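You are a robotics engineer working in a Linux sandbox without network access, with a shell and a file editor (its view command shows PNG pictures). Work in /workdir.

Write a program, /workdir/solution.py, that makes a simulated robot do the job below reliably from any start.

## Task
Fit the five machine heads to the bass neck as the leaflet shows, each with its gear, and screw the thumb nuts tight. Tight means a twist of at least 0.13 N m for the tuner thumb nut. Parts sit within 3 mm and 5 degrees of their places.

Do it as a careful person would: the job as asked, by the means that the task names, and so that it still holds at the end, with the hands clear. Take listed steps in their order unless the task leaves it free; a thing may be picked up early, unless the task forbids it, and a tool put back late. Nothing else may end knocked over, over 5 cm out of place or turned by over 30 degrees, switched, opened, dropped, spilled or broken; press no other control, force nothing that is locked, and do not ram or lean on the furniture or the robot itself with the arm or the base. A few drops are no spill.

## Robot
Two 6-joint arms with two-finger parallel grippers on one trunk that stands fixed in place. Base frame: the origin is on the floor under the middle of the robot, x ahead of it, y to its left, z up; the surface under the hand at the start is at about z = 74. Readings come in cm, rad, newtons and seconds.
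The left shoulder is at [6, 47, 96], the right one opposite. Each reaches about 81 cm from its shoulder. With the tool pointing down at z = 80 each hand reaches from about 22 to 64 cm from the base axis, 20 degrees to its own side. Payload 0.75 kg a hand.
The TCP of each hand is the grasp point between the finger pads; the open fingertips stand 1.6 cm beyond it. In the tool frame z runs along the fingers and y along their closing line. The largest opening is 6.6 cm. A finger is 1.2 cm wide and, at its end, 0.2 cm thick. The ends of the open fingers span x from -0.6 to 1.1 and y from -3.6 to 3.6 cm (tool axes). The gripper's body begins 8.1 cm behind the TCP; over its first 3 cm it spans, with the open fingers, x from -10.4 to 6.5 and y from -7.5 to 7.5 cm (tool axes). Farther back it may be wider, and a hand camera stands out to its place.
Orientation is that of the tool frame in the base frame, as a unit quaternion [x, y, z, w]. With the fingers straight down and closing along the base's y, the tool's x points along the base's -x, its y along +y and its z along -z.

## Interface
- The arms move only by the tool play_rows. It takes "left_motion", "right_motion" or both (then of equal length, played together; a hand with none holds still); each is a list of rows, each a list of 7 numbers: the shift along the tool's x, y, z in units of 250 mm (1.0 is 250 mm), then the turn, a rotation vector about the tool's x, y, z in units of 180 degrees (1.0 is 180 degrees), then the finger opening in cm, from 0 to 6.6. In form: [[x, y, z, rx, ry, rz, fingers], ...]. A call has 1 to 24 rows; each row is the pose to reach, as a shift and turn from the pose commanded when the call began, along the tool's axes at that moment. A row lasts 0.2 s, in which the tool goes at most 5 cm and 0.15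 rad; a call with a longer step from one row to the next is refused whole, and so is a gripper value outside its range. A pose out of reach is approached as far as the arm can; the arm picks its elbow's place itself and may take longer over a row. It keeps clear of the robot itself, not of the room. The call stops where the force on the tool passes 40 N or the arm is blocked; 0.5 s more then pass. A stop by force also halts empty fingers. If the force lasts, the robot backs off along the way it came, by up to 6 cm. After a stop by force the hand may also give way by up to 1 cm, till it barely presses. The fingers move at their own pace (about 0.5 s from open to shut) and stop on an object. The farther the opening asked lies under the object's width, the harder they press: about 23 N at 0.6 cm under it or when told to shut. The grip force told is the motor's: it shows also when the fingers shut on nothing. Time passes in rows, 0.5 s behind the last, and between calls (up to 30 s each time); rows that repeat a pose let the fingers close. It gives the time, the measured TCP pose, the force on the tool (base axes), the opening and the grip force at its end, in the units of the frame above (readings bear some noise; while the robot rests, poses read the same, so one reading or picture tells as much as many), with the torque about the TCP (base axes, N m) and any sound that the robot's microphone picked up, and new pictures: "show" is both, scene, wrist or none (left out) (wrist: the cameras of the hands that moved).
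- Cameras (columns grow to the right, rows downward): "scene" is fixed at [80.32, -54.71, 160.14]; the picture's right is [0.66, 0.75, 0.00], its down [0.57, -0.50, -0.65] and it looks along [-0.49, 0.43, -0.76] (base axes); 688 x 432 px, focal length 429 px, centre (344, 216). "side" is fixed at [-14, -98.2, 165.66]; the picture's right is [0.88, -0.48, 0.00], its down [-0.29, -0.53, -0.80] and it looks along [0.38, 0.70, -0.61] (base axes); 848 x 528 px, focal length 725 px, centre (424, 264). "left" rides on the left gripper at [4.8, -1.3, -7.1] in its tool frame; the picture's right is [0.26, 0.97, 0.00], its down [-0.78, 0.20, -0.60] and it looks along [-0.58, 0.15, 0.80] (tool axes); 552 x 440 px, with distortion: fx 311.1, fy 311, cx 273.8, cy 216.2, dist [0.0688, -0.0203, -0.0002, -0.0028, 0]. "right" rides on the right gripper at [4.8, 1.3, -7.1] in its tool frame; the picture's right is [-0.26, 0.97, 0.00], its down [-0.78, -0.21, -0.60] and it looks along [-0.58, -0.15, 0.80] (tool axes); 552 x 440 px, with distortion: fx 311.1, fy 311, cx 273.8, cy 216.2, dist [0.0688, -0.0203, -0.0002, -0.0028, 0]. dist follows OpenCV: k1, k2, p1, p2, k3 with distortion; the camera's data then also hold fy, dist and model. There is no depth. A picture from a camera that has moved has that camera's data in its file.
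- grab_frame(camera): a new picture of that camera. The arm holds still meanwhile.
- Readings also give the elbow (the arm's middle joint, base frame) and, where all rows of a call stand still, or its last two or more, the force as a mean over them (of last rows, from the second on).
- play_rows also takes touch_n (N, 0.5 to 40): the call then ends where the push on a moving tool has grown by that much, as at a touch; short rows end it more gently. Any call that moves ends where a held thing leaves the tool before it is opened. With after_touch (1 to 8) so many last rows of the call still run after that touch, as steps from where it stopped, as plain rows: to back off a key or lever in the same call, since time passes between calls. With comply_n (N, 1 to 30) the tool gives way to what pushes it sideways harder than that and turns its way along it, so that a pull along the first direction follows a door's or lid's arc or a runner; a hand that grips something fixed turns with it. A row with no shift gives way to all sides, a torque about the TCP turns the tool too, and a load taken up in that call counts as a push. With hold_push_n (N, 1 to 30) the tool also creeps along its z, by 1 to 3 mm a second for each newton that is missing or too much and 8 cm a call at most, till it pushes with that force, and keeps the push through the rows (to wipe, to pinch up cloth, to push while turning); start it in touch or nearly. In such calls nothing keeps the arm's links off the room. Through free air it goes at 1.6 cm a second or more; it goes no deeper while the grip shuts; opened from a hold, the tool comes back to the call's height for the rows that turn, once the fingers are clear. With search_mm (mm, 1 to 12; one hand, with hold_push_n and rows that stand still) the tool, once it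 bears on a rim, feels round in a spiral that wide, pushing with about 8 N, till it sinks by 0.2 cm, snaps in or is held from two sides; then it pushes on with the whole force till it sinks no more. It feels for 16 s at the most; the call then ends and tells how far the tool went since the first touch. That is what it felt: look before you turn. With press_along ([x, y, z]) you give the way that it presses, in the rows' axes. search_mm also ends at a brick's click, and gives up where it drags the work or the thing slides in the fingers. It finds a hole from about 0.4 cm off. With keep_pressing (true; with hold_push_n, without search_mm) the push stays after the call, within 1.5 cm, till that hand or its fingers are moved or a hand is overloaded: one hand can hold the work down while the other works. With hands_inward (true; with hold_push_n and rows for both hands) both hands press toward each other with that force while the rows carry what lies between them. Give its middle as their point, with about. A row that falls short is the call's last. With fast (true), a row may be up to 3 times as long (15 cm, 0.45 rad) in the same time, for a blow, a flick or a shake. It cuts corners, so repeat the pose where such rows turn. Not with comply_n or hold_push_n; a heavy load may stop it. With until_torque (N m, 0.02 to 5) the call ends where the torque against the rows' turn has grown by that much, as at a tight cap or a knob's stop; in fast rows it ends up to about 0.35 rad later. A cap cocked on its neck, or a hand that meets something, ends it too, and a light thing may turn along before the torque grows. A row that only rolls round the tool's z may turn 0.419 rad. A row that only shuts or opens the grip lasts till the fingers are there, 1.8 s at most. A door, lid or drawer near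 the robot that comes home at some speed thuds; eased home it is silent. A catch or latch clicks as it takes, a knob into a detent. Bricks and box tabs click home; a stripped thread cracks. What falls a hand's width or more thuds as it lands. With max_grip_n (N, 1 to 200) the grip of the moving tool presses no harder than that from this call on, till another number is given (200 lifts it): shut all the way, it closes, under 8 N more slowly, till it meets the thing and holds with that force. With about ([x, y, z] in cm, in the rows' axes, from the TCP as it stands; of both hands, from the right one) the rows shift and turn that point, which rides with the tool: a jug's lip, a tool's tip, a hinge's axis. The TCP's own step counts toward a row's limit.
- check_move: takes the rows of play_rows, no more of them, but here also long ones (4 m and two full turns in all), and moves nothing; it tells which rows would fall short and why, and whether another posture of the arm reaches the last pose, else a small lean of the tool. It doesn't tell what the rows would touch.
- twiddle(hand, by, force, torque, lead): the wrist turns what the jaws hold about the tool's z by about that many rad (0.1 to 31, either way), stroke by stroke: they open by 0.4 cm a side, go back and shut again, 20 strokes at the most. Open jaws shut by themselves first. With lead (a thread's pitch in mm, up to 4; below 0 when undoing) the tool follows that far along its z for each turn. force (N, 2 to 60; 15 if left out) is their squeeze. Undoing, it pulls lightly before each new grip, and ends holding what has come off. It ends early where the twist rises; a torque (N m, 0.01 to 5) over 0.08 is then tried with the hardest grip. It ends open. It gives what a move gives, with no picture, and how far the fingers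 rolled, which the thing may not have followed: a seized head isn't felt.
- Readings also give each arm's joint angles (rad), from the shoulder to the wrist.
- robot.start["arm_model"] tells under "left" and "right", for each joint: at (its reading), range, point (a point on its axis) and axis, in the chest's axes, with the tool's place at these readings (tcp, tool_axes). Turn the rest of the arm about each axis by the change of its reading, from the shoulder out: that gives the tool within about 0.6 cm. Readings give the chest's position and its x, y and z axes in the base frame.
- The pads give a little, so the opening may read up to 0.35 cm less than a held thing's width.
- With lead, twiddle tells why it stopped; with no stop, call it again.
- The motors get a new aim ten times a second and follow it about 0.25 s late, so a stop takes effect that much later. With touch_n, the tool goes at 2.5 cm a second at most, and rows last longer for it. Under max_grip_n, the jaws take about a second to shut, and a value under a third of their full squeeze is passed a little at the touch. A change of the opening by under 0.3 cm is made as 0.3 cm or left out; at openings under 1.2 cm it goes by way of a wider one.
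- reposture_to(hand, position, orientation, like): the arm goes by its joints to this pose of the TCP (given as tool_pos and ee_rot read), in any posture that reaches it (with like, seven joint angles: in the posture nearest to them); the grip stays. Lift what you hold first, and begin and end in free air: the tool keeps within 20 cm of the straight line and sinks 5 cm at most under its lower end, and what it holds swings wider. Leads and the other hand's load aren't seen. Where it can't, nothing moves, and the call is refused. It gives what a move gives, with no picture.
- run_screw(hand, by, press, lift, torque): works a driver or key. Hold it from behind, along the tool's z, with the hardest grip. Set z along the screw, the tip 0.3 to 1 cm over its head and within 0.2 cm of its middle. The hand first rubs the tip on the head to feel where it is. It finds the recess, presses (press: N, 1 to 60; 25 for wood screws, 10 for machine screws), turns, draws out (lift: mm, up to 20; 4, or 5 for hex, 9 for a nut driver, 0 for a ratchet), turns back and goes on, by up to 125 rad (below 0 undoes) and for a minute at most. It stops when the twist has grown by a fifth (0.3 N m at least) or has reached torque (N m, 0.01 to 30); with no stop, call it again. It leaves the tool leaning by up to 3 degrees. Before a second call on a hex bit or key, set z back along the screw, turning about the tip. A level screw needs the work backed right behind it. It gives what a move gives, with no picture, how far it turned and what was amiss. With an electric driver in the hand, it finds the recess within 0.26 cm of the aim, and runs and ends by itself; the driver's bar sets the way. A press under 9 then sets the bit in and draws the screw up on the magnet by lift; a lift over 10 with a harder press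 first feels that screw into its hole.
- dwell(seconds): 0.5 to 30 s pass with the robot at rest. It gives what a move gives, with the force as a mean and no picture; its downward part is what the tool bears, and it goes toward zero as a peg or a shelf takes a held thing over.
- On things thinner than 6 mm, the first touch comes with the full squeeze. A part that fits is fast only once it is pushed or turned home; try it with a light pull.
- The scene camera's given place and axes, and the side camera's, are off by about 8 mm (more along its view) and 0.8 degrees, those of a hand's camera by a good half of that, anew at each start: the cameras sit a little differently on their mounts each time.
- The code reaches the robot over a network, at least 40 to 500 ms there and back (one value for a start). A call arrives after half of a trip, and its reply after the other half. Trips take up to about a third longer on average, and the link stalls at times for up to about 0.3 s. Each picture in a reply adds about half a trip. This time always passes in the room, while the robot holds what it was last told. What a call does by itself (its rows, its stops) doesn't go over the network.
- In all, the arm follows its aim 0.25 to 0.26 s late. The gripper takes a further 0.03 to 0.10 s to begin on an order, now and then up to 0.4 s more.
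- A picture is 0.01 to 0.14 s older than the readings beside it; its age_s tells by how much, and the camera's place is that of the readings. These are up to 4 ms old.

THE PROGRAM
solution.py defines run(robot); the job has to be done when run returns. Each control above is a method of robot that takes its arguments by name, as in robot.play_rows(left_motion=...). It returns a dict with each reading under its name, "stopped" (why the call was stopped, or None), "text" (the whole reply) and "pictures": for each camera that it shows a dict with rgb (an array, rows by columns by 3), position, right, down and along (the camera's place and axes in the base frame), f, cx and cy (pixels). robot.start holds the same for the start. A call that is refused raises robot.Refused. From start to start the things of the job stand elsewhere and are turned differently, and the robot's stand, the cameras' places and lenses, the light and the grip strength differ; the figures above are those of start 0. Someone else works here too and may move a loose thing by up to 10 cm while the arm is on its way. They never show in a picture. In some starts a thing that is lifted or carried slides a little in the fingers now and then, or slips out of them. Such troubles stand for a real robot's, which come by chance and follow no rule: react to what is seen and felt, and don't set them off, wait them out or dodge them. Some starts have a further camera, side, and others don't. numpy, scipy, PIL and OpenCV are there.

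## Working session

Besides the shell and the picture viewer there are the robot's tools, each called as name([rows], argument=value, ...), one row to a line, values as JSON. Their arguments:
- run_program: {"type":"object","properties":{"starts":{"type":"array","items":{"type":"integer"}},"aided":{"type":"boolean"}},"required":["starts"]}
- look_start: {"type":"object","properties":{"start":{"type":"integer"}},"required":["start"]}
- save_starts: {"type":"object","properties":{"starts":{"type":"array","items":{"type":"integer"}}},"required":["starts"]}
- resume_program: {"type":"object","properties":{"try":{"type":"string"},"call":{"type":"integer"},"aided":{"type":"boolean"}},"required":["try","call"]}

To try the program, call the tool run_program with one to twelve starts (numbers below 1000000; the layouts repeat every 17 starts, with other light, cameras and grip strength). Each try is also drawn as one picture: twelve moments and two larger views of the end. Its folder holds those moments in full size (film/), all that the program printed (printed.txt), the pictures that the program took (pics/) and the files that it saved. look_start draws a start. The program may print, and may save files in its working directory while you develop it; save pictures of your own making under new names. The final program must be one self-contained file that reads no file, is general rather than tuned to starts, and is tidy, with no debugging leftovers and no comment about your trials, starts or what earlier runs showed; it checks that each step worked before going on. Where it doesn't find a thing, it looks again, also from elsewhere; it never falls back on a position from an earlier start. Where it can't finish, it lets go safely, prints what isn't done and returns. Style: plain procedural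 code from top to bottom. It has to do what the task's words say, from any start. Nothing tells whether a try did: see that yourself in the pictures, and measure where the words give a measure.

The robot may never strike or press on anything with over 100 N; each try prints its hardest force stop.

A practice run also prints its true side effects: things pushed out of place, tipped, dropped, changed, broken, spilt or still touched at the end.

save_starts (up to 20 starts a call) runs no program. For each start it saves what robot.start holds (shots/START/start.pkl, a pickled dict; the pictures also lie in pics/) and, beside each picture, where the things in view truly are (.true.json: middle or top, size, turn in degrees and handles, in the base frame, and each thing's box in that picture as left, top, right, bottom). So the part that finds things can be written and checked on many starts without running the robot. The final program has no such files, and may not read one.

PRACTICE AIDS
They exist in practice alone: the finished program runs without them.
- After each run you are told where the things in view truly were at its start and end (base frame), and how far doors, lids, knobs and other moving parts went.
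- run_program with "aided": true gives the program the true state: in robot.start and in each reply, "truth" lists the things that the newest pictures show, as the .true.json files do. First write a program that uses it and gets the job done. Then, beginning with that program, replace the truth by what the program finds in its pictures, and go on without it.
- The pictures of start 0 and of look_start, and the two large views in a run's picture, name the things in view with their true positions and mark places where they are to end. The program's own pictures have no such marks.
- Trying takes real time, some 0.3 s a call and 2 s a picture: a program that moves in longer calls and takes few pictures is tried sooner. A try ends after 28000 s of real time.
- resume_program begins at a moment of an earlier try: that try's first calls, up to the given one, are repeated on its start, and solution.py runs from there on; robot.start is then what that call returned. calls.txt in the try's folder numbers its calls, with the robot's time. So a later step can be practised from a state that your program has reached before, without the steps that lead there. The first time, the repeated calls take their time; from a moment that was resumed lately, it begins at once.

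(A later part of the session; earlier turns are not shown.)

View /workdir/v/a.png

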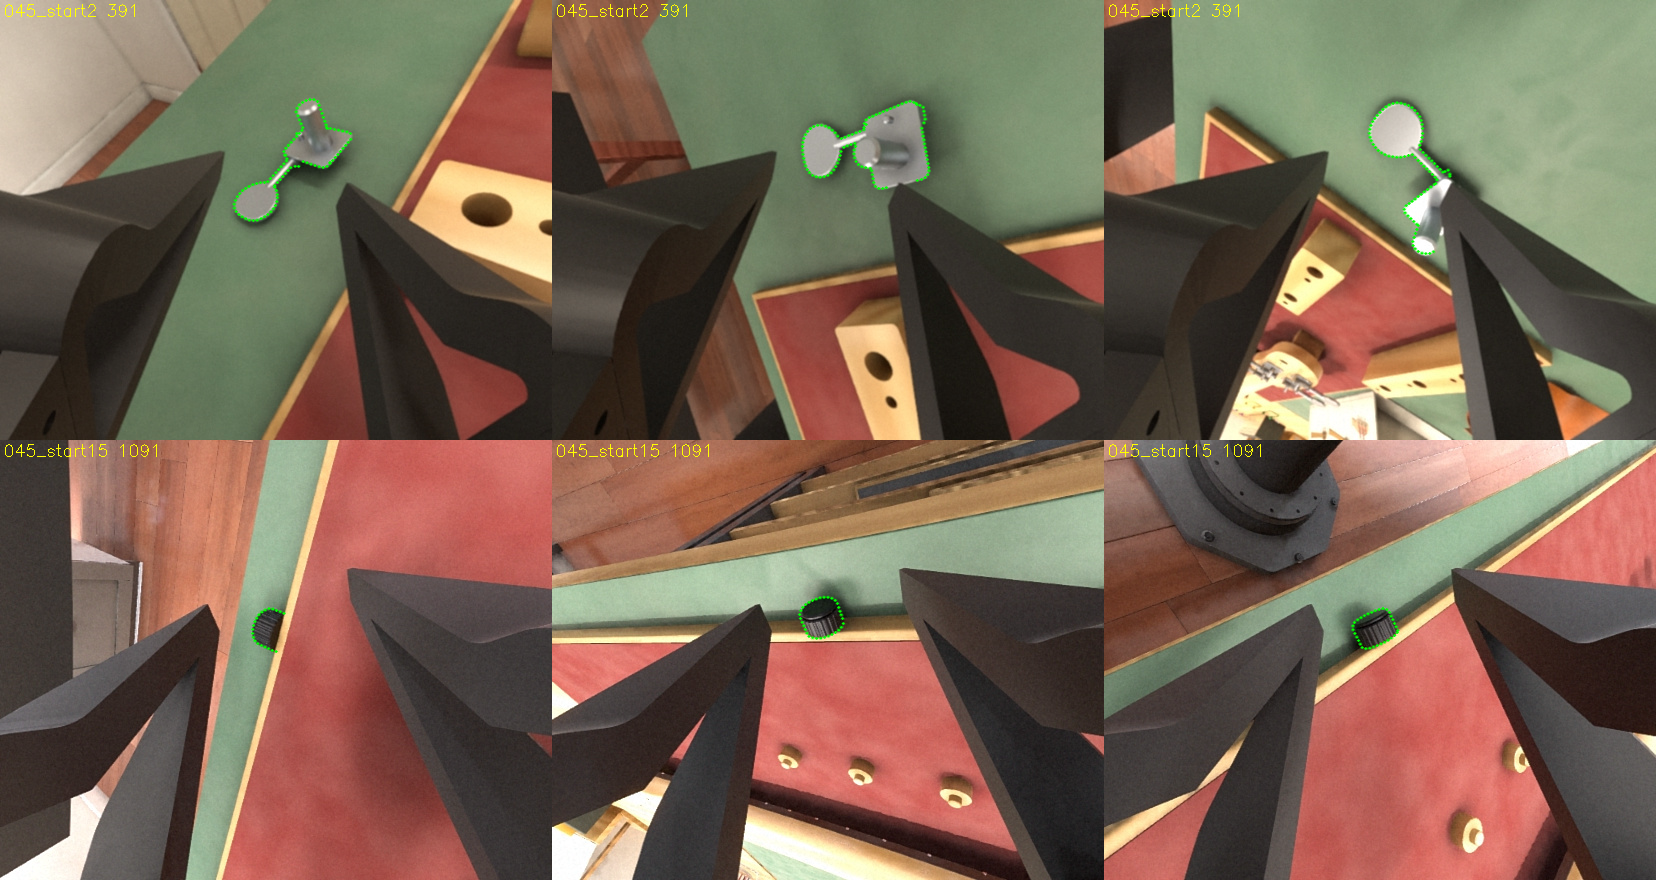

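```bash
cd /workdir; wc -l src/*.py; cat src/10_math.py src/20_arm.py src/30_camera.py src/35_room.py
```

```text
  100 src/10_math.py
  169 src/20_arm.py
   80 src/30_camera.py
  220 src/35_room.py
  116 src/40_holes.py
   90 src/45_survey.py
  171 src/50_shapes.py
  213 src/55_find.py
  188 src/60_grasps.py
  275 src/65_handle.py
   88 src/70_screw.py
  230 src/80_job.py
 1940 total
"""Fit five machine heads, their gears and their thumb nuts to the bass neck.

Lengths are in cm. Places are given in the board's frame: its origin is on the floor under
the middle of the work board, x runs across the board away from the robot, y along it toward
the headstock, z up. Each arm is calibrated against the holes in the headstock and the racks.
"""
from types import SimpleNamespace

import cv2
import numpy as np
from scipy import ndimage
from scipy.spatial.transform import Rotation

inv, norm = np.linalg.inv, np.linalg.norm
UP = np.array([0.0, 0.0, 1.0])
DOWN = np.diag([-1.0, 1.0, -1.0])
job = SimpleNamespace()


class Trouble(Exception):
    """A step that did not work."""


# ---------------------------------------------------------------- poses

def turn(vector):
    return cv2.Rodrigues(np.asarray(vector, float))[0]


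def turn_of(R):
    return Rotation.from_matrix(R[..., :3, :3]).as_rotvec()


def rot_x(a):
    return turn([a, 0, 0])


def rot_y(a):
    return turn([0, a, 0])


def rot_z(a):
    return turn([0, 0, a])


def unit(v):
    return np.asarray(v, float) / norm(v, axis=-1, keepdims=True)


def wrap(a):
    return (a + np.pi) % (2 * np.pi) - np.pi


def pose(R=np.eye(3), p=(0, 0, 0)):
    T = np.eye(4)
    T[:3, :3], T[:3, 3] = R, p
    return T


def shifted(T, by):
    return pose(p=by) @ T


def turned(T, vector, about):
    R = turn(vector)
    return pose(R, about - R @ about) @ T


def nudged(T, x):
    """T moved in its own axes by a shift x[:3] and a turn x[3:]."""
    return T @ pose(turn(x[3:6]), x[:3])


def apply(T, points):
    return np.asarray(points, float) @ T[:3, :3].T + T[:3, 3]


def blend(A, B, share):
    R = turn(turn_of(B[:3, :3] @ A[:3, :3].T) * share) @ A[:3, :3]
    return pose(R, A[:3, 3] + (B[:3, 3] - A[:3, 3]) * share)


def gap(A, B):
    """Distance and angle between two poses."""
    cos = (np.trace(A[:3, :3].T @ B[:3, :3]) - 1) / 2
    return norm(A[:3, 3] - B[:3, 3]), np.arccos(np.clip(cos, -1, 1))


def solve(residual, x, spread, scale, rounds=4):
    """Robust least squares with a Gaussian prior about zero; gives x and its information."""
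    x, prior = np.array(x, float), np.diag(1 / np.square(spread))
    for _ in range(rounds):
        r = residual(x)
        J = np.stack([(residual(x + 1e-5 * e) - r) / 1e-5 for e in np.eye(len(x))], 1) / scale
        w = 1 / (1 + (r / (2 * scale)) ** 2)
        information = J.T @ (J * w[:, None]) + prior
        x -= np.linalg.solve(information, J.T @ (w * r / scale) + prior @ x)
    return x, information


# ---------------------------------------------------------------- the arms

SIDE = {"left": -1, "right": 1}
OTHER = {"left": "right", "right": "left"}
UPPER_ARM, FOREARM, HAND, ELBOW_OFFSET = 30.59, 30.0, 19.975, 0.1974
LOWEST = np.array([-2.95, -1.7, 0.42, -2.95, 0.16, -2.98])
HIGHEST = np.array([2.95, 1.2, 2.98, 2.95, 2.14, 2.98])
FRICTION = np.array([4.3, 14.0, 5.5, 2.0, 1.5, 4.5]) / 1000   # rad by which a joint trails its aim
WIDE = 6.6


def shoulder(hand):
    return np.array([6.0, -47.0 * SIDE[hand], 96.0])


def links(hand, q):
    """Axis and place of each joint, and the tool's pose, in the base frame."""
    s, start = SIDE[hand], shoulder(hand)
    A = rot_z(s * q[0])
    elbow = start + A @ rot_y(q[1] + ELBOW_OFFSET)[:, 2] * UPPER_ARM
    B = A @ rot_y(q[1] + q[2])
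    wrist = elbow + B[:, 2] * FOREARM
    C = B @ rot_z(s * q[3])
    R = C @ rot_y(q[4]) @ rot_z(s * q[5])
    axes = np.array([s * UP, A[:, 1], A[:, 1], s * B[:, 2], C[:, 1], s * R[:, 2]])
    return axes, np.array([start, start, elbow, wrist, wrist, wrist]), pose(R, wrist + R[:, 2] * HAND)


def forward(hand, q):
    return links(hand, q)[2]


def jacobian(hand, q):
    axes, places, T = links(hand, q)
    return np.vstack([np.cross(axes, T[:3, 3] - places).T, axes.T])


def inverse(hand, T):
    """Joint angles for one or many tool poses in the base frame; a stretched arm if too far."""
    s = SIDE[hand]
    w = T[..., :3, 3] - T[..., :3, 2] * HAND - shoulder(hand)
    d = norm(w, axis=-1)
    swing, slope = np.arctan2(w[..., 1], w[..., 0]), np.arccos(w[..., 2] / d)
    a = np.arccos(np.clip((UPPER_ARM ** 2 + d * d - FOREARM ** 2) / (2 * UPPER_ARM * d), -1, 1))
    b = np.arccos(np.clip((FOREARM ** 2 + d * d - UPPER_ARM ** 2) / (2 * FOREARM * d), -1, 1))
    forearm = Rotation.from_euler("ZY", np.stack([swing, slope + b], -1)).as_matrix()
    M = np.swapaxes(forearm, -1, -2) @ T[..., :3, :3]
    return np.stack([s * swing, slope - a - ELBOW_OFFSET, a + b + ELBOW_OFFSET,
                     s * np.arctan2(M[..., 1, 2], M[..., 0, 2]), np.arccos(np.clip(M[..., 2, 2], -1, 1)),
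                     s * np.arctan2(M[..., 2, 1], -M[..., 2, 0])], -1)


def slack(q):
    """How far the joint nearest to the end of its useful range is from it."""
    return (np.minimum(q - LOWEST, HIGHEST - q) * [1, 1.5, 0.6, 1, 1, 1]).min(-1)


def true_pose(hand, q, calibration=None):
    """Where the tool truly is on the board when its joints read q."""
    c = job.arm[hand].calibration if calibration is None else calibration
    return shifted(forward(hand, q + c[:6]), -c[12:15])


def joints_for(hand, T):
    """The joint readings that truly put the tool at T."""
    c = job.arm[hand].calibration
    return inverse(hand, shifted(T, c[12:15])) - c[:6]


def tool(hand):
    return true_pose(hand, job.arm[hand].q)


def note(reply):
    job.reply = reply
    for hand, arm in job.arm.items():
        arm.read = pose(Rotation.from_quat(reply[hand + "_ee_rot"]).as_matrix(), reply[hand + "_tool_pos"])
        arm.joints = np.delete(reply[hand + "_joint angles"], 2)
        arm.q, arm.width = reading(hand, arm.read), reply[hand + "_width"]
        arm.force, arm.moment = np.array(reply[hand + "_contact_force"]), np.array(reply[hand + "_moment"])


def reading(hand, T):
    """The joint angles of a pose that the arm has just read, with its wrist bent as it is."""
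    q = inverse(hand, T)
    if job.arm[hand].joints[4] < 0:
        q[3:] = wrap(q[3] + np.pi), -q[4], wrap(q[5] + np.pi)
    return q


def play(hand, aims, openings=None, **options):
    """Send tool aims (base frame) as rows. Gives the reason if the robot stopped."""
    arm = job.arm[hand]
    openings = np.broadcast_to(arm.opening if openings is None else openings, len(aims))
    show, done = options.pop("show", None), 0
    while done < len(aims):
        rows = []
        for aim, opening in zip(aims[done:done + 24], openings[done:]):
            D = inv(arm.aim) @ aim
            if norm(turn_of(D)) > 2.6:
                break
            rows.append([round(float(v), 8) for v in (*D[:3, 3] / 25, *turn_of(D) / np.pi, opening)])
        done += len(rows)
        if show and done == len(aims):
            options["show"] = show
        note(job.robot.play_rows(**{hand + "_motion": rows}, **options))
        arm.aim, arm.opening = aims[done - 1], float(openings[done - 1])
        if job.reply["stopped"] or "out of reach" in job.reply["text"]:
            arm.aim, arm.bias = arm.read, np.zeros(6)
            return job.reply["stopped"] or "out of reach"
    return None


def friction(q):
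    """The shoulder's friction grows with the arm's outreach."""
    outreach = UPPER_ARM * np.sin(q[1] + ELBOW_OFFSET) + FOREARM * np.sin(q[1] + q[2])
    return FRICTION * [1, np.clip(outreach / 50, 0.3, 1.2), 1, 1, 1, 1]


def aims_for(hand, path):
    """Aims that lead through these joint readings, each joint ahead by its friction and its usual miss."""
    arm = job.arm[hand]
    last, aims = arm.q.copy(), []
    for q in path:
        moves = abs(q - last) > 0.0003
        arm.way[moves], last[moves] = np.sign(q - last)[moves], q[moves]
        aim, before = forward(hand, q + arm.bias + arm.way * friction(q)), aims[-1] if aims else arm.aim
        steps = int(max(gap(before, aim) / np.array([4.8, 0.145]))) + 1
        aims += [blend(before, aim, (k + 1) / steps) for k in range(steps)]
    return aims


def follow(hand, path, opening=None, learn=0.6):
    """Set the fingers, go through joint readings and learn from the miss at the end."""
    arm, aims = job.arm[hand], aims_for(hand, path)
    q0 = arm.q  # DEV
    waits = 0 if opening in (None, arm.opening) else 2
    stopped = play(hand, [arm.aim] * waits + aims + aims[-1:], opening)
    LOG.append(dict(tag='follow', hand=hand, n=job.robot.n, q0=q0, path=np.array(path), aims=inverse(hand, np.array(aims)), q=arm.q, way=arm.way.copy(), bias=arm.bias.copy(), stopped=stopped, held=bool(arm.part), force=arm.force))  # DEV
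    if stopped:
        raise Trouble("the %s hand was stopped: %s" % (hand, stopped))
    J = jacobian(hand, arm.q) * np.repeat([1, 10], 3)[:, None]
    miss = np.linalg.solve(J.T @ J + np.eye(6), J.T @ J @ wrap(path[-1] - arm.q))
    arm.bias = np.clip(arm.bias + learn * miss, -0.04, 0.04)


def move(hand, goal, step=1.0, learn=0.6):
    """Move the tool straight to the goal."""
    start, q = tool(hand), job.arm[hand].q
    n = int(max(*gap(start, goal) / np.array([step, 0.05 * step]), *abs(joints_for(hand, goal) - q) / 0.08)) + 1
    path = joints_for(hand, np.array([blend(start, goal, (k + 1) / n) for k in range(n)]))
    if abs(np.diff(np.vstack([q, path]), axis=0)).max() > 0.6 or slack(path).min() < min(slack(q) - 0.02, -0.08):
        raise Trouble("the %s arm can't go straight there" % hand)
    follow(hand, path, learn=learn)


def settle(hand, goal, near):
    """Move the tool to the goal, and again while it stays farther off than near."""
    for _ in range(4):
        move(hand, goal, 0.3)
        if gap(tool(hand), goal)[0] < near:
            return


def set_fingers(hand, opening, **options):
    play(hand, [job.arm[hand].aim] * 2, opening, **options)
    return job.arm[hand].width


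# ---------------------------------------------------------------- pictures

def nominal_mount(hand):
    s = SIDE[hand]
    axes = [[-s * 0.2563, -0.776, -0.5766], [0.9666, -s * 0.2056, -s * 0.1527], [0, -0.5966, 0.8026]]
    return pose(Rotation.from_matrix(axes).as_matrix(), [4.8, 1.3 * s, -7.05])


MOUNT = {hand: nominal_mount(hand) for hand in SIDE}
MAT_TINT = (0.65, -0.08)


def tints(rgb):
    """How much redder and how much bluer than green each pixel is."""
    level = np.log(rgb.astype(np.float32) + 6)
    return level[..., 0] - level[..., 1], level[..., 2] - level[..., 1]


def as_view(hand, picture):
    """A hand camera's picture together with the joint readings that belong to it."""
    arm = job.arm[hand]
    axes = Rotation.from_matrix(np.stack([picture[k] for k in ("right", "down", "along")], 1)).as_matrix()
    q = reading(hand, pose(axes @ MOUNT[hand][:3, :3].T, arm.read[:3, 3]))
    K = np.array([[picture["f"], 0, picture["cx"]], [0, picture["fy"], picture["cy"]], [0, 0, 1]])
    rgb = np.asarray(picture["rgb"], np.uint8)
    red, blue = tints(cv2.resize(rgb, None, fx=0.2, fy=0.2, interpolation=cv2.INTER_AREA))
    mat = (red > 0.4) & (abs(blue) < 0.22)
    if mat.mean() > 0.1:
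        arm.casts.append([np.median(red[mat]) - MAT_TINT[0], 0, np.median(blue[mat]) - MAT_TINT[1]])
    return SimpleNamespace(hand=hand, q=q, width=arm.width, K=K, dist=np.array(picture["dist"], float), rgb=rgb, maps={},
                           gains=np.exp(-np.median(arm.casts[-15:], 0)).astype(np.float32),
                           other=(job.arm[OTHER[hand]].q, job.arm[OTHER[hand]].width))


def snap(hand, opening=None):
    play(hand, [job.arm[hand].aim], opening, show="wrist")
    return as_view(hand, job.reply["pictures"][hand])


def mount(hand, calibration=None):
    c = job.arm[hand].calibration if calibration is None else calibration
    return nudged(MOUNT[hand], c[6:12])


def camera(view, calibration=None):
    return true_pose(view.hand, view.q, calibration) @ mount(view.hand, calibration)


def project(view, points):
    """Pixels of points given in the camera's frame."""
    depth = np.maximum(points[..., 2], 0.3)
    x, y = points[..., 0] / depth, points[..., 1] / depth
    k1, k2, p1, p2 = view.dist[:4]
    r = np.minimum(x * x + y * y, 2.0)
    g = 1 + k1 * r + k2 * r * r
    flat = np.stack([x * g + 2 * p1 * x * y + p2 * (r + 2 * x * x), y * g + p1 * (r + 2 * y * y) + 2 * p2 * x * y], -1)
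    return flat * np.diag(view.K)[:2] + view.K[:2, 2]


def on_level(view, C, pixels, z):
    """Where the rays through these pixels meet the level z."""
    flat = cv2.undistortPoints(np.asarray(pixels, float).reshape(-1, 1, 2), view.K, view.dist)[:, 0]
    rays = np.c_[flat, np.ones(len(flat))] @ C[:3, :3].T
    return C[:3, 3] + rays * ((z - C[2, 3]) / np.minimum(rays[:, 2], -0.02))[:, None]


def in_frame(view, pixels, margin=3):
    return ((pixels > margin) & (pixels < np.array(view.rgb.shape[1::-1]) - 1 - margin)).all(-1)


def sample(image, pixels):
    pixels = pixels.astype(np.float32)
    return cv2.remap(image, pixels[..., 0], pixels[..., 1], cv2.INTER_LINEAR, borderMode=cv2.BORDER_REPLICATE)


def circle(radius, n, z=0.0):
    a = np.arange(n) * 2 * np.pi / n
    return np.stack([radius * np.cos(a), radius * np.sin(a), np.full(n, z)], 1)


# ---------------------------------------------------------------- keeping clear

def box(low, high):
    low, high = np.array(low, float), np.array(high, float)
    return SimpleNamespace(T=pose(p=(low + high) / 2), half=(high - low) / 2, round=False)


def rod(start, end, radius):
    start, end = np.array(start, float), np.array(end, float)
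    R = Rotation.align_vectors([end - start], [UP])[0].as_matrix()
    return SimpleNamespace(T=pose(R, (start + end) / 2), half=np.array([radius, radius, norm(end - start) / 2]), round=True)


def plank(start, end, width, low, high):
    """A level box on the left of the line from start to end."""
    along = end - start
    return placed(pose(rot_z(np.arctan2(along[1], along[0])), [*start, 0]), [box([0, 0, low], [norm(along), width, high])])[0]


def placed(T, solids):
    return [SimpleNamespace(T=T @ s.T, half=s.half, round=s.round) for s in solids]


def shrunk(solids, by):
    return [SimpleNamespace(T=s.T, half=s.half - by, round=s.round) for s in solids]


def distance(solids, points, enough=6.0):
    """How far each point is from the nearest solid, up to enough; below zero inside one."""
    flat = np.ascontiguousarray(points.reshape(-1, 3).T, np.float32)
    least = np.full(flat.shape[1], enough, np.float32)
    lowest, highest = flat.min(1, initial=1e6), flat.max(1, initial=-1e6)
    for s in solids:
        R, middle, half = (v.astype(np.float32) for v in (s.T[:3, :3], s.T[:3, 3], s.half))
        reach = abs(R) @ half + np.float32(enough)
        low, high = middle - reach, middle + reach
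        if (low < highest).all() and (high > lowest).all():
            near = np.flatnonzero(((flat > low[:, None]) & (flat < high[:, None])).all(0))
            x, y, z = abs(R.T @ (flat[:, near] - middle[:, None]))
            x, y, z = (np.hypot(x, y) - half[0], -enough, z - half[2]) if s.round else (x - half[0], y - half[1], z - half[2])
            outside = np.sqrt(np.maximum(x, 0) ** 2 + np.maximum(y, 0) ** 2 + np.maximum(z, 0) ** 2)
            least[near] = np.minimum(least[near], outside + np.minimum(np.maximum(np.maximum(x, y), z), 0))
    return least.reshape(points.shape[:-1])


TABLE_TOP, MAT_TOP, RACK_TOP, NECK_TOP = 74.0, 75.3, 78.7, 79.2
PEGS = [np.array([-6.2, -3.5 - 5.6 * k, 76.1]) for k in range(5)]
BENCH = [box([-20.5, -200, 50], [200, 200, TABLE_TOP]), box([-17, -53, 60], [17, 53, MAT_TOP])]
HEADSTOCK_EDGE = np.array([(6.3, 3), (8.3, 7.3), (8.5, 17), (7.5, 22.5), (4.6, 26.2), (1.5, 26.2), (-0.2, 23.5), (-0.3, 16), (-1, 8.3), (1.6, 3)])
NECK = [rod([3.95 + side * heel, -50, z], [3.95 + side * top, 4, z], radius)
        for side in (-1, 1) for heel, top, z, radius in [(2.65, 1.35, 77.8, 0.9), (1.3, 0.5, 78.15, 1.1)]] + [
    box([0.3, -1.5, 75], [7.6, 1.5, 78.1]), box([-1, -47, 75], [9, -41, 78.2]), box([1.6, 3, 77.6], [6.3, 23.6, NECK_TOP])] + [
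    plank(start, end, 2.6, 77.6, NECK_TOP) for start, end in zip(HEADSTOCK_EDGE, HEADSTOCK_EDGE[1:])]
RACKS = [box([-6.1, 38.6, 75], [-1.9, 51.3, RACK_TOP]), box([9.9, 31.4, 75], [14.1, 51.3, RACK_TOP])]
LEAFLET, CLOTH = box([18, -25, 74], [45, 25, 100]), box([19, 25, 74], [45, 70, 80])
WOOD = BENCH[1:] + NECK + RACKS
GROUND = BENCH + NECK + RACKS + [rod(peg - UP, peg + 0.3 * UP, 0.6) for peg in PEGS]
FURNITURE = GROUND + [LEAFLET, CLOTH]
STAND = [box([-30, -70, 0], [16, 70, 89.3]), rod([0, 0, 89], [0, 0, 180], 7)] + [   # the robot's own, in the base frame
    rod(shoulder(hand) - 8 * UP, shoulder(hand) + 4 * UP, 9) for hand in SIDE]
CLUTTER = box([-22, -60, 74], [18, 70, 81.8])   # all that may lie on the bench
WAYS_OUT = [(0, 0), (3, 0), (6, 0), (6, 4), (10, 0), (10, 6), (15, 4), (15, 12), (5, 15), (22, 12)]   # up, and back

# A finger in the tool's frame, from its tip back: z, least x, greatest x, thickness.
FINGER = np.array([[1.62, -0.12, 0.9, 0.17], [0, -0.8, 1.35, 0.68], [-2, -1.55, 1.95, 1.45],
                   [-4, -2.3, 2.55, 2.1], [-5.4, -2.7, 3.3, 2.25], [-6.3, -2.5, 3.1, 2.25]])
LEVELS = np.array([1.62, 1.1, 0.5, -0.2, -1, -2, -3, -4, -5.4, -6.3])
# The fingers' rail, the camera, the motor's housing and the wrist.
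BODY = [box([-3.5, -7.6, -9.5], [2.7, 7.6, -7.3]), box([2.7, -2.5, -9], [6.7, 2.5, -6.6]),
        box([-11, -2.5, -13.7], [-3.5, 2.5, -9.3]), box([-4, -4, -22], [4, 4, -9.5])]


def corners(xs, ys, zs):
    return np.array([[x, y, z] for x in xs for y in ys for z in zs], float)


def skin(solids, spacing):
    """Points on the surface of these solids."""
    points = []
    for s in solids:
        grid = corners(*[np.linspace(-1, 1, int(2 * half / spacing) + 2) for half in s.half])
        grid = grid[abs(grid).max(1) == 1]
        if s.round:
            grid[:, :2] *= (abs(grid[:, :2]).max(1) / (norm(grid[:, :2], axis=1) + 1e-9))[:, None]
        points.append(apply(s.T, grid * s.half))
    return np.vstack(points)


BODY_POINTS = np.vstack([skin(BODY[:3], 2.3), skin(BODY[3:], 6)])


def finger(side, opening, levels=LEVELS):
    rows = np.stack([np.interp(-levels, -FINGER[:, 0], column) for column in FINGER.T], 1)
    return np.array([[low + (high - low) * x, side * (opening / 2 + y * thick), z]
                     for z, low, high, thick in rows for x in (0, 0.5, 1) for y in (0, 1)])


def gripper_points(opening):
    return np.vstack([finger(-1, opening), finger(1, opening), BODY_POINTS])


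def hand_points(hand, opening):
    """Points on the gripper and on what it holds."""
    arm = job.arm[hand]
    held = [apply(arm.hold, skin(arm.part.shape.solids, 1.0))] if arm.part else []
    return np.vstack([gripper_points(opening)] + held)


def gripper_solids(opening):
    rings = [finger(side, opening).reshape(len(LEVELS), -1, 3) for side in (-1, 1)]
    return BODY + [box(f[k:k + 2].min((0, 1)), f[k:k + 2].max((0, 1))) for f in rings for k in range(len(LEVELS) - 1)]


def arm_solids(hand):
    arm = job.arm[hand]
    start, _, elbow, wrist = links(hand, arm.q + arm.calibration[:6])[1][:4] - arm.calibration[12:15] + [0, 0, 1e-6]
    held = placed(arm.hold, arm.part.shape.solids) if arm.part else []
    return [rod(start, elbow, 4.5), rod(elbow, wrist, 4.5)] + placed(tool(hand), gripper_solids(arm.width) + held)


def solids_of(parts):
    return [solid for part in parts for solid in placed(part.T, part.shape.solids)]


def part_solids(but=None):
    """The parts that no hand holds."""
    return solids_of([p for p in job.parts if p is not but and all(p is not arm.part for arm in job.arm.values())])


def obstacles(but=None):
    board = np.mean([arm.calibration[12:15] for arm in job.arm.values()], 0)
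    return FURNITURE + placed(pose(p=-board), STAND) + part_solids(but)


def room(poses, points, solids, enough=3.0):
    """For each tool pose, how much room these points of the tool have, up to enough; those farther back need more."""
    places = points @ np.swapaxes(poses[:, :3, :3], 1, 2) + poses[:, None, :3, 3]
    return (distance(solids, places, enough + 1.2) - 0.08 * np.clip(1.62 - points[:, 2], 0, 15)).min(1, initial=enough)


def joint_way(a, b):
    n = int(abs(b - a).max() / 0.05) + 1
    return a + (b - a) * (np.arange(1, n + 1) / n)[:, None]


def thinned(hand, path):
    """As few of these joint readings as the longest row allows."""
    kept, poses, last, q = [], [forward(hand, q) for q in path], job.arm[hand].read, job.arm[hand].q
    for k, T in enumerate(poses):
        if k == len(path) - 1 or max(*gap(last, poses[k + 1]) / np.array([4.2, 0.125]), *abs(path[k + 1] - q) / 0.25) > 1:
            kept.append(path[k])
            last, q = T, path[k]
    return kept


def way_out(hand, q, rise, back):
    """Joint readings from q upward, and then back toward the shoulder."""
    T = true_pose(hand, q)
    home = unit((shoulder(hand) - forward(hand, q)[:3, 3]) * [1, 1, 0])
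    shares = np.linspace(0, 1, int(rise + back) + 1)[1:, None]
    offsets = rise * np.sqrt(shares) * UP + back * shares ** 2 * home
    return np.vstack([q] + [joints_for(hand, shifted(T, by)) for by in offsets])


def raised(q, angle):
    """Joint readings from q on, with the shoulder alone lifting the arm."""
    return q - np.arange(0, angle, 0.015)[:, None] * [0, 1, 0, 0, 0, 0]


def workable(path):
    return slack(path).min() >= min(slack(path[0]) - 0.01, 0) and abs(np.diff(path, axis=0)).max(initial=0) < 0.6


def travel(hand, goal, opening=None):
    """Go to the goal, over whatever lies between."""
    arm = job.arm[hand]
    points, near = hand_points(hand, max(arm.width, opening or 0)), obstacles() + arm_solids(OTHER[hand])
    need = min(1.0, *room(np.array([tool(hand), goal]), points, near) - 0.15)
    clutter = [CLUTTER] if gap(tool(hand), goal)[0] > 8 else []

    def free(path, solids, least):
        return room(np.array([true_pose(hand, q) for q in path]), points, solids).min() > least

    outs = []
    for q in (arm.q, joints_for(hand, goal)):
        ways = [way_out(hand, q, rise, back) for rise, back in WAYS_OUT] + [raised(q, angle) for angle in (0.2, 0.35)]
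        outs.append([way for way in ways if workable(way) and free(way[-1:], clutter, 0.5)])
    for first, last in sorted(((a, b) for a in outs[0] for b in outs[1]), key=lambda pair: len(pair[0]) + len(pair[1])):
        across = joint_way(first[-1], last[-1])
        path = np.vstack([first[1:], across, last[-2::-1]])
        if free(across[::2], clutter, 0.5) and free(path, near, need):
            return follow(hand, thinned(hand, path), opening)
    raise Trouble("no free way for the %s hand" % hand)


def withdraw(hand):
    """Get the hand out of a tight spot by the short way that leaves it the most room; after a stop, by another."""
    arm, tried = job.arm[hand], []
    for _ in range(3):
        T, points, near = tool(hand), hand_points(hand, arm.width), obstacles() + arm_solids(OTHER[hand])
        home = unit((shoulder(hand) - arm.read[:3, 3]) * [1, 1, 0])
        ways = [joints_for(hand, np.array([shifted(T, by * unit(direction)) for by in np.arange(0, 5, 0.6)]))
                for direction in (UP, -T[:3, 2], UP - T[:3, 2], UP + home)] + [raised(arm.q, 0.1)]
        merits = [room(np.array([true_pose(hand, q) for q in way]), points, near, 1.0).mean()
                  if workable(way) and k not in tried else -np.inf for k, way in enumerate(ways)]
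        tried.append(int(np.argmax(merits)))
        try:
            return follow(hand, ways[tried[-1]][1:])
        except Trouble as trouble:
            print("While drawing back:", trouble)
    raise Trouble("the %s hand is stuck" % hand)


def park(hand):
    s = SIDE[hand]
    goal = true_pose(hand, inverse(hand, pose(rot_z(s * 0.3) @ DOWN, [27, -s * 42, 100])))
    if gap(tool(hand), goal)[0] > 3:
        travel(hand, goal)
```

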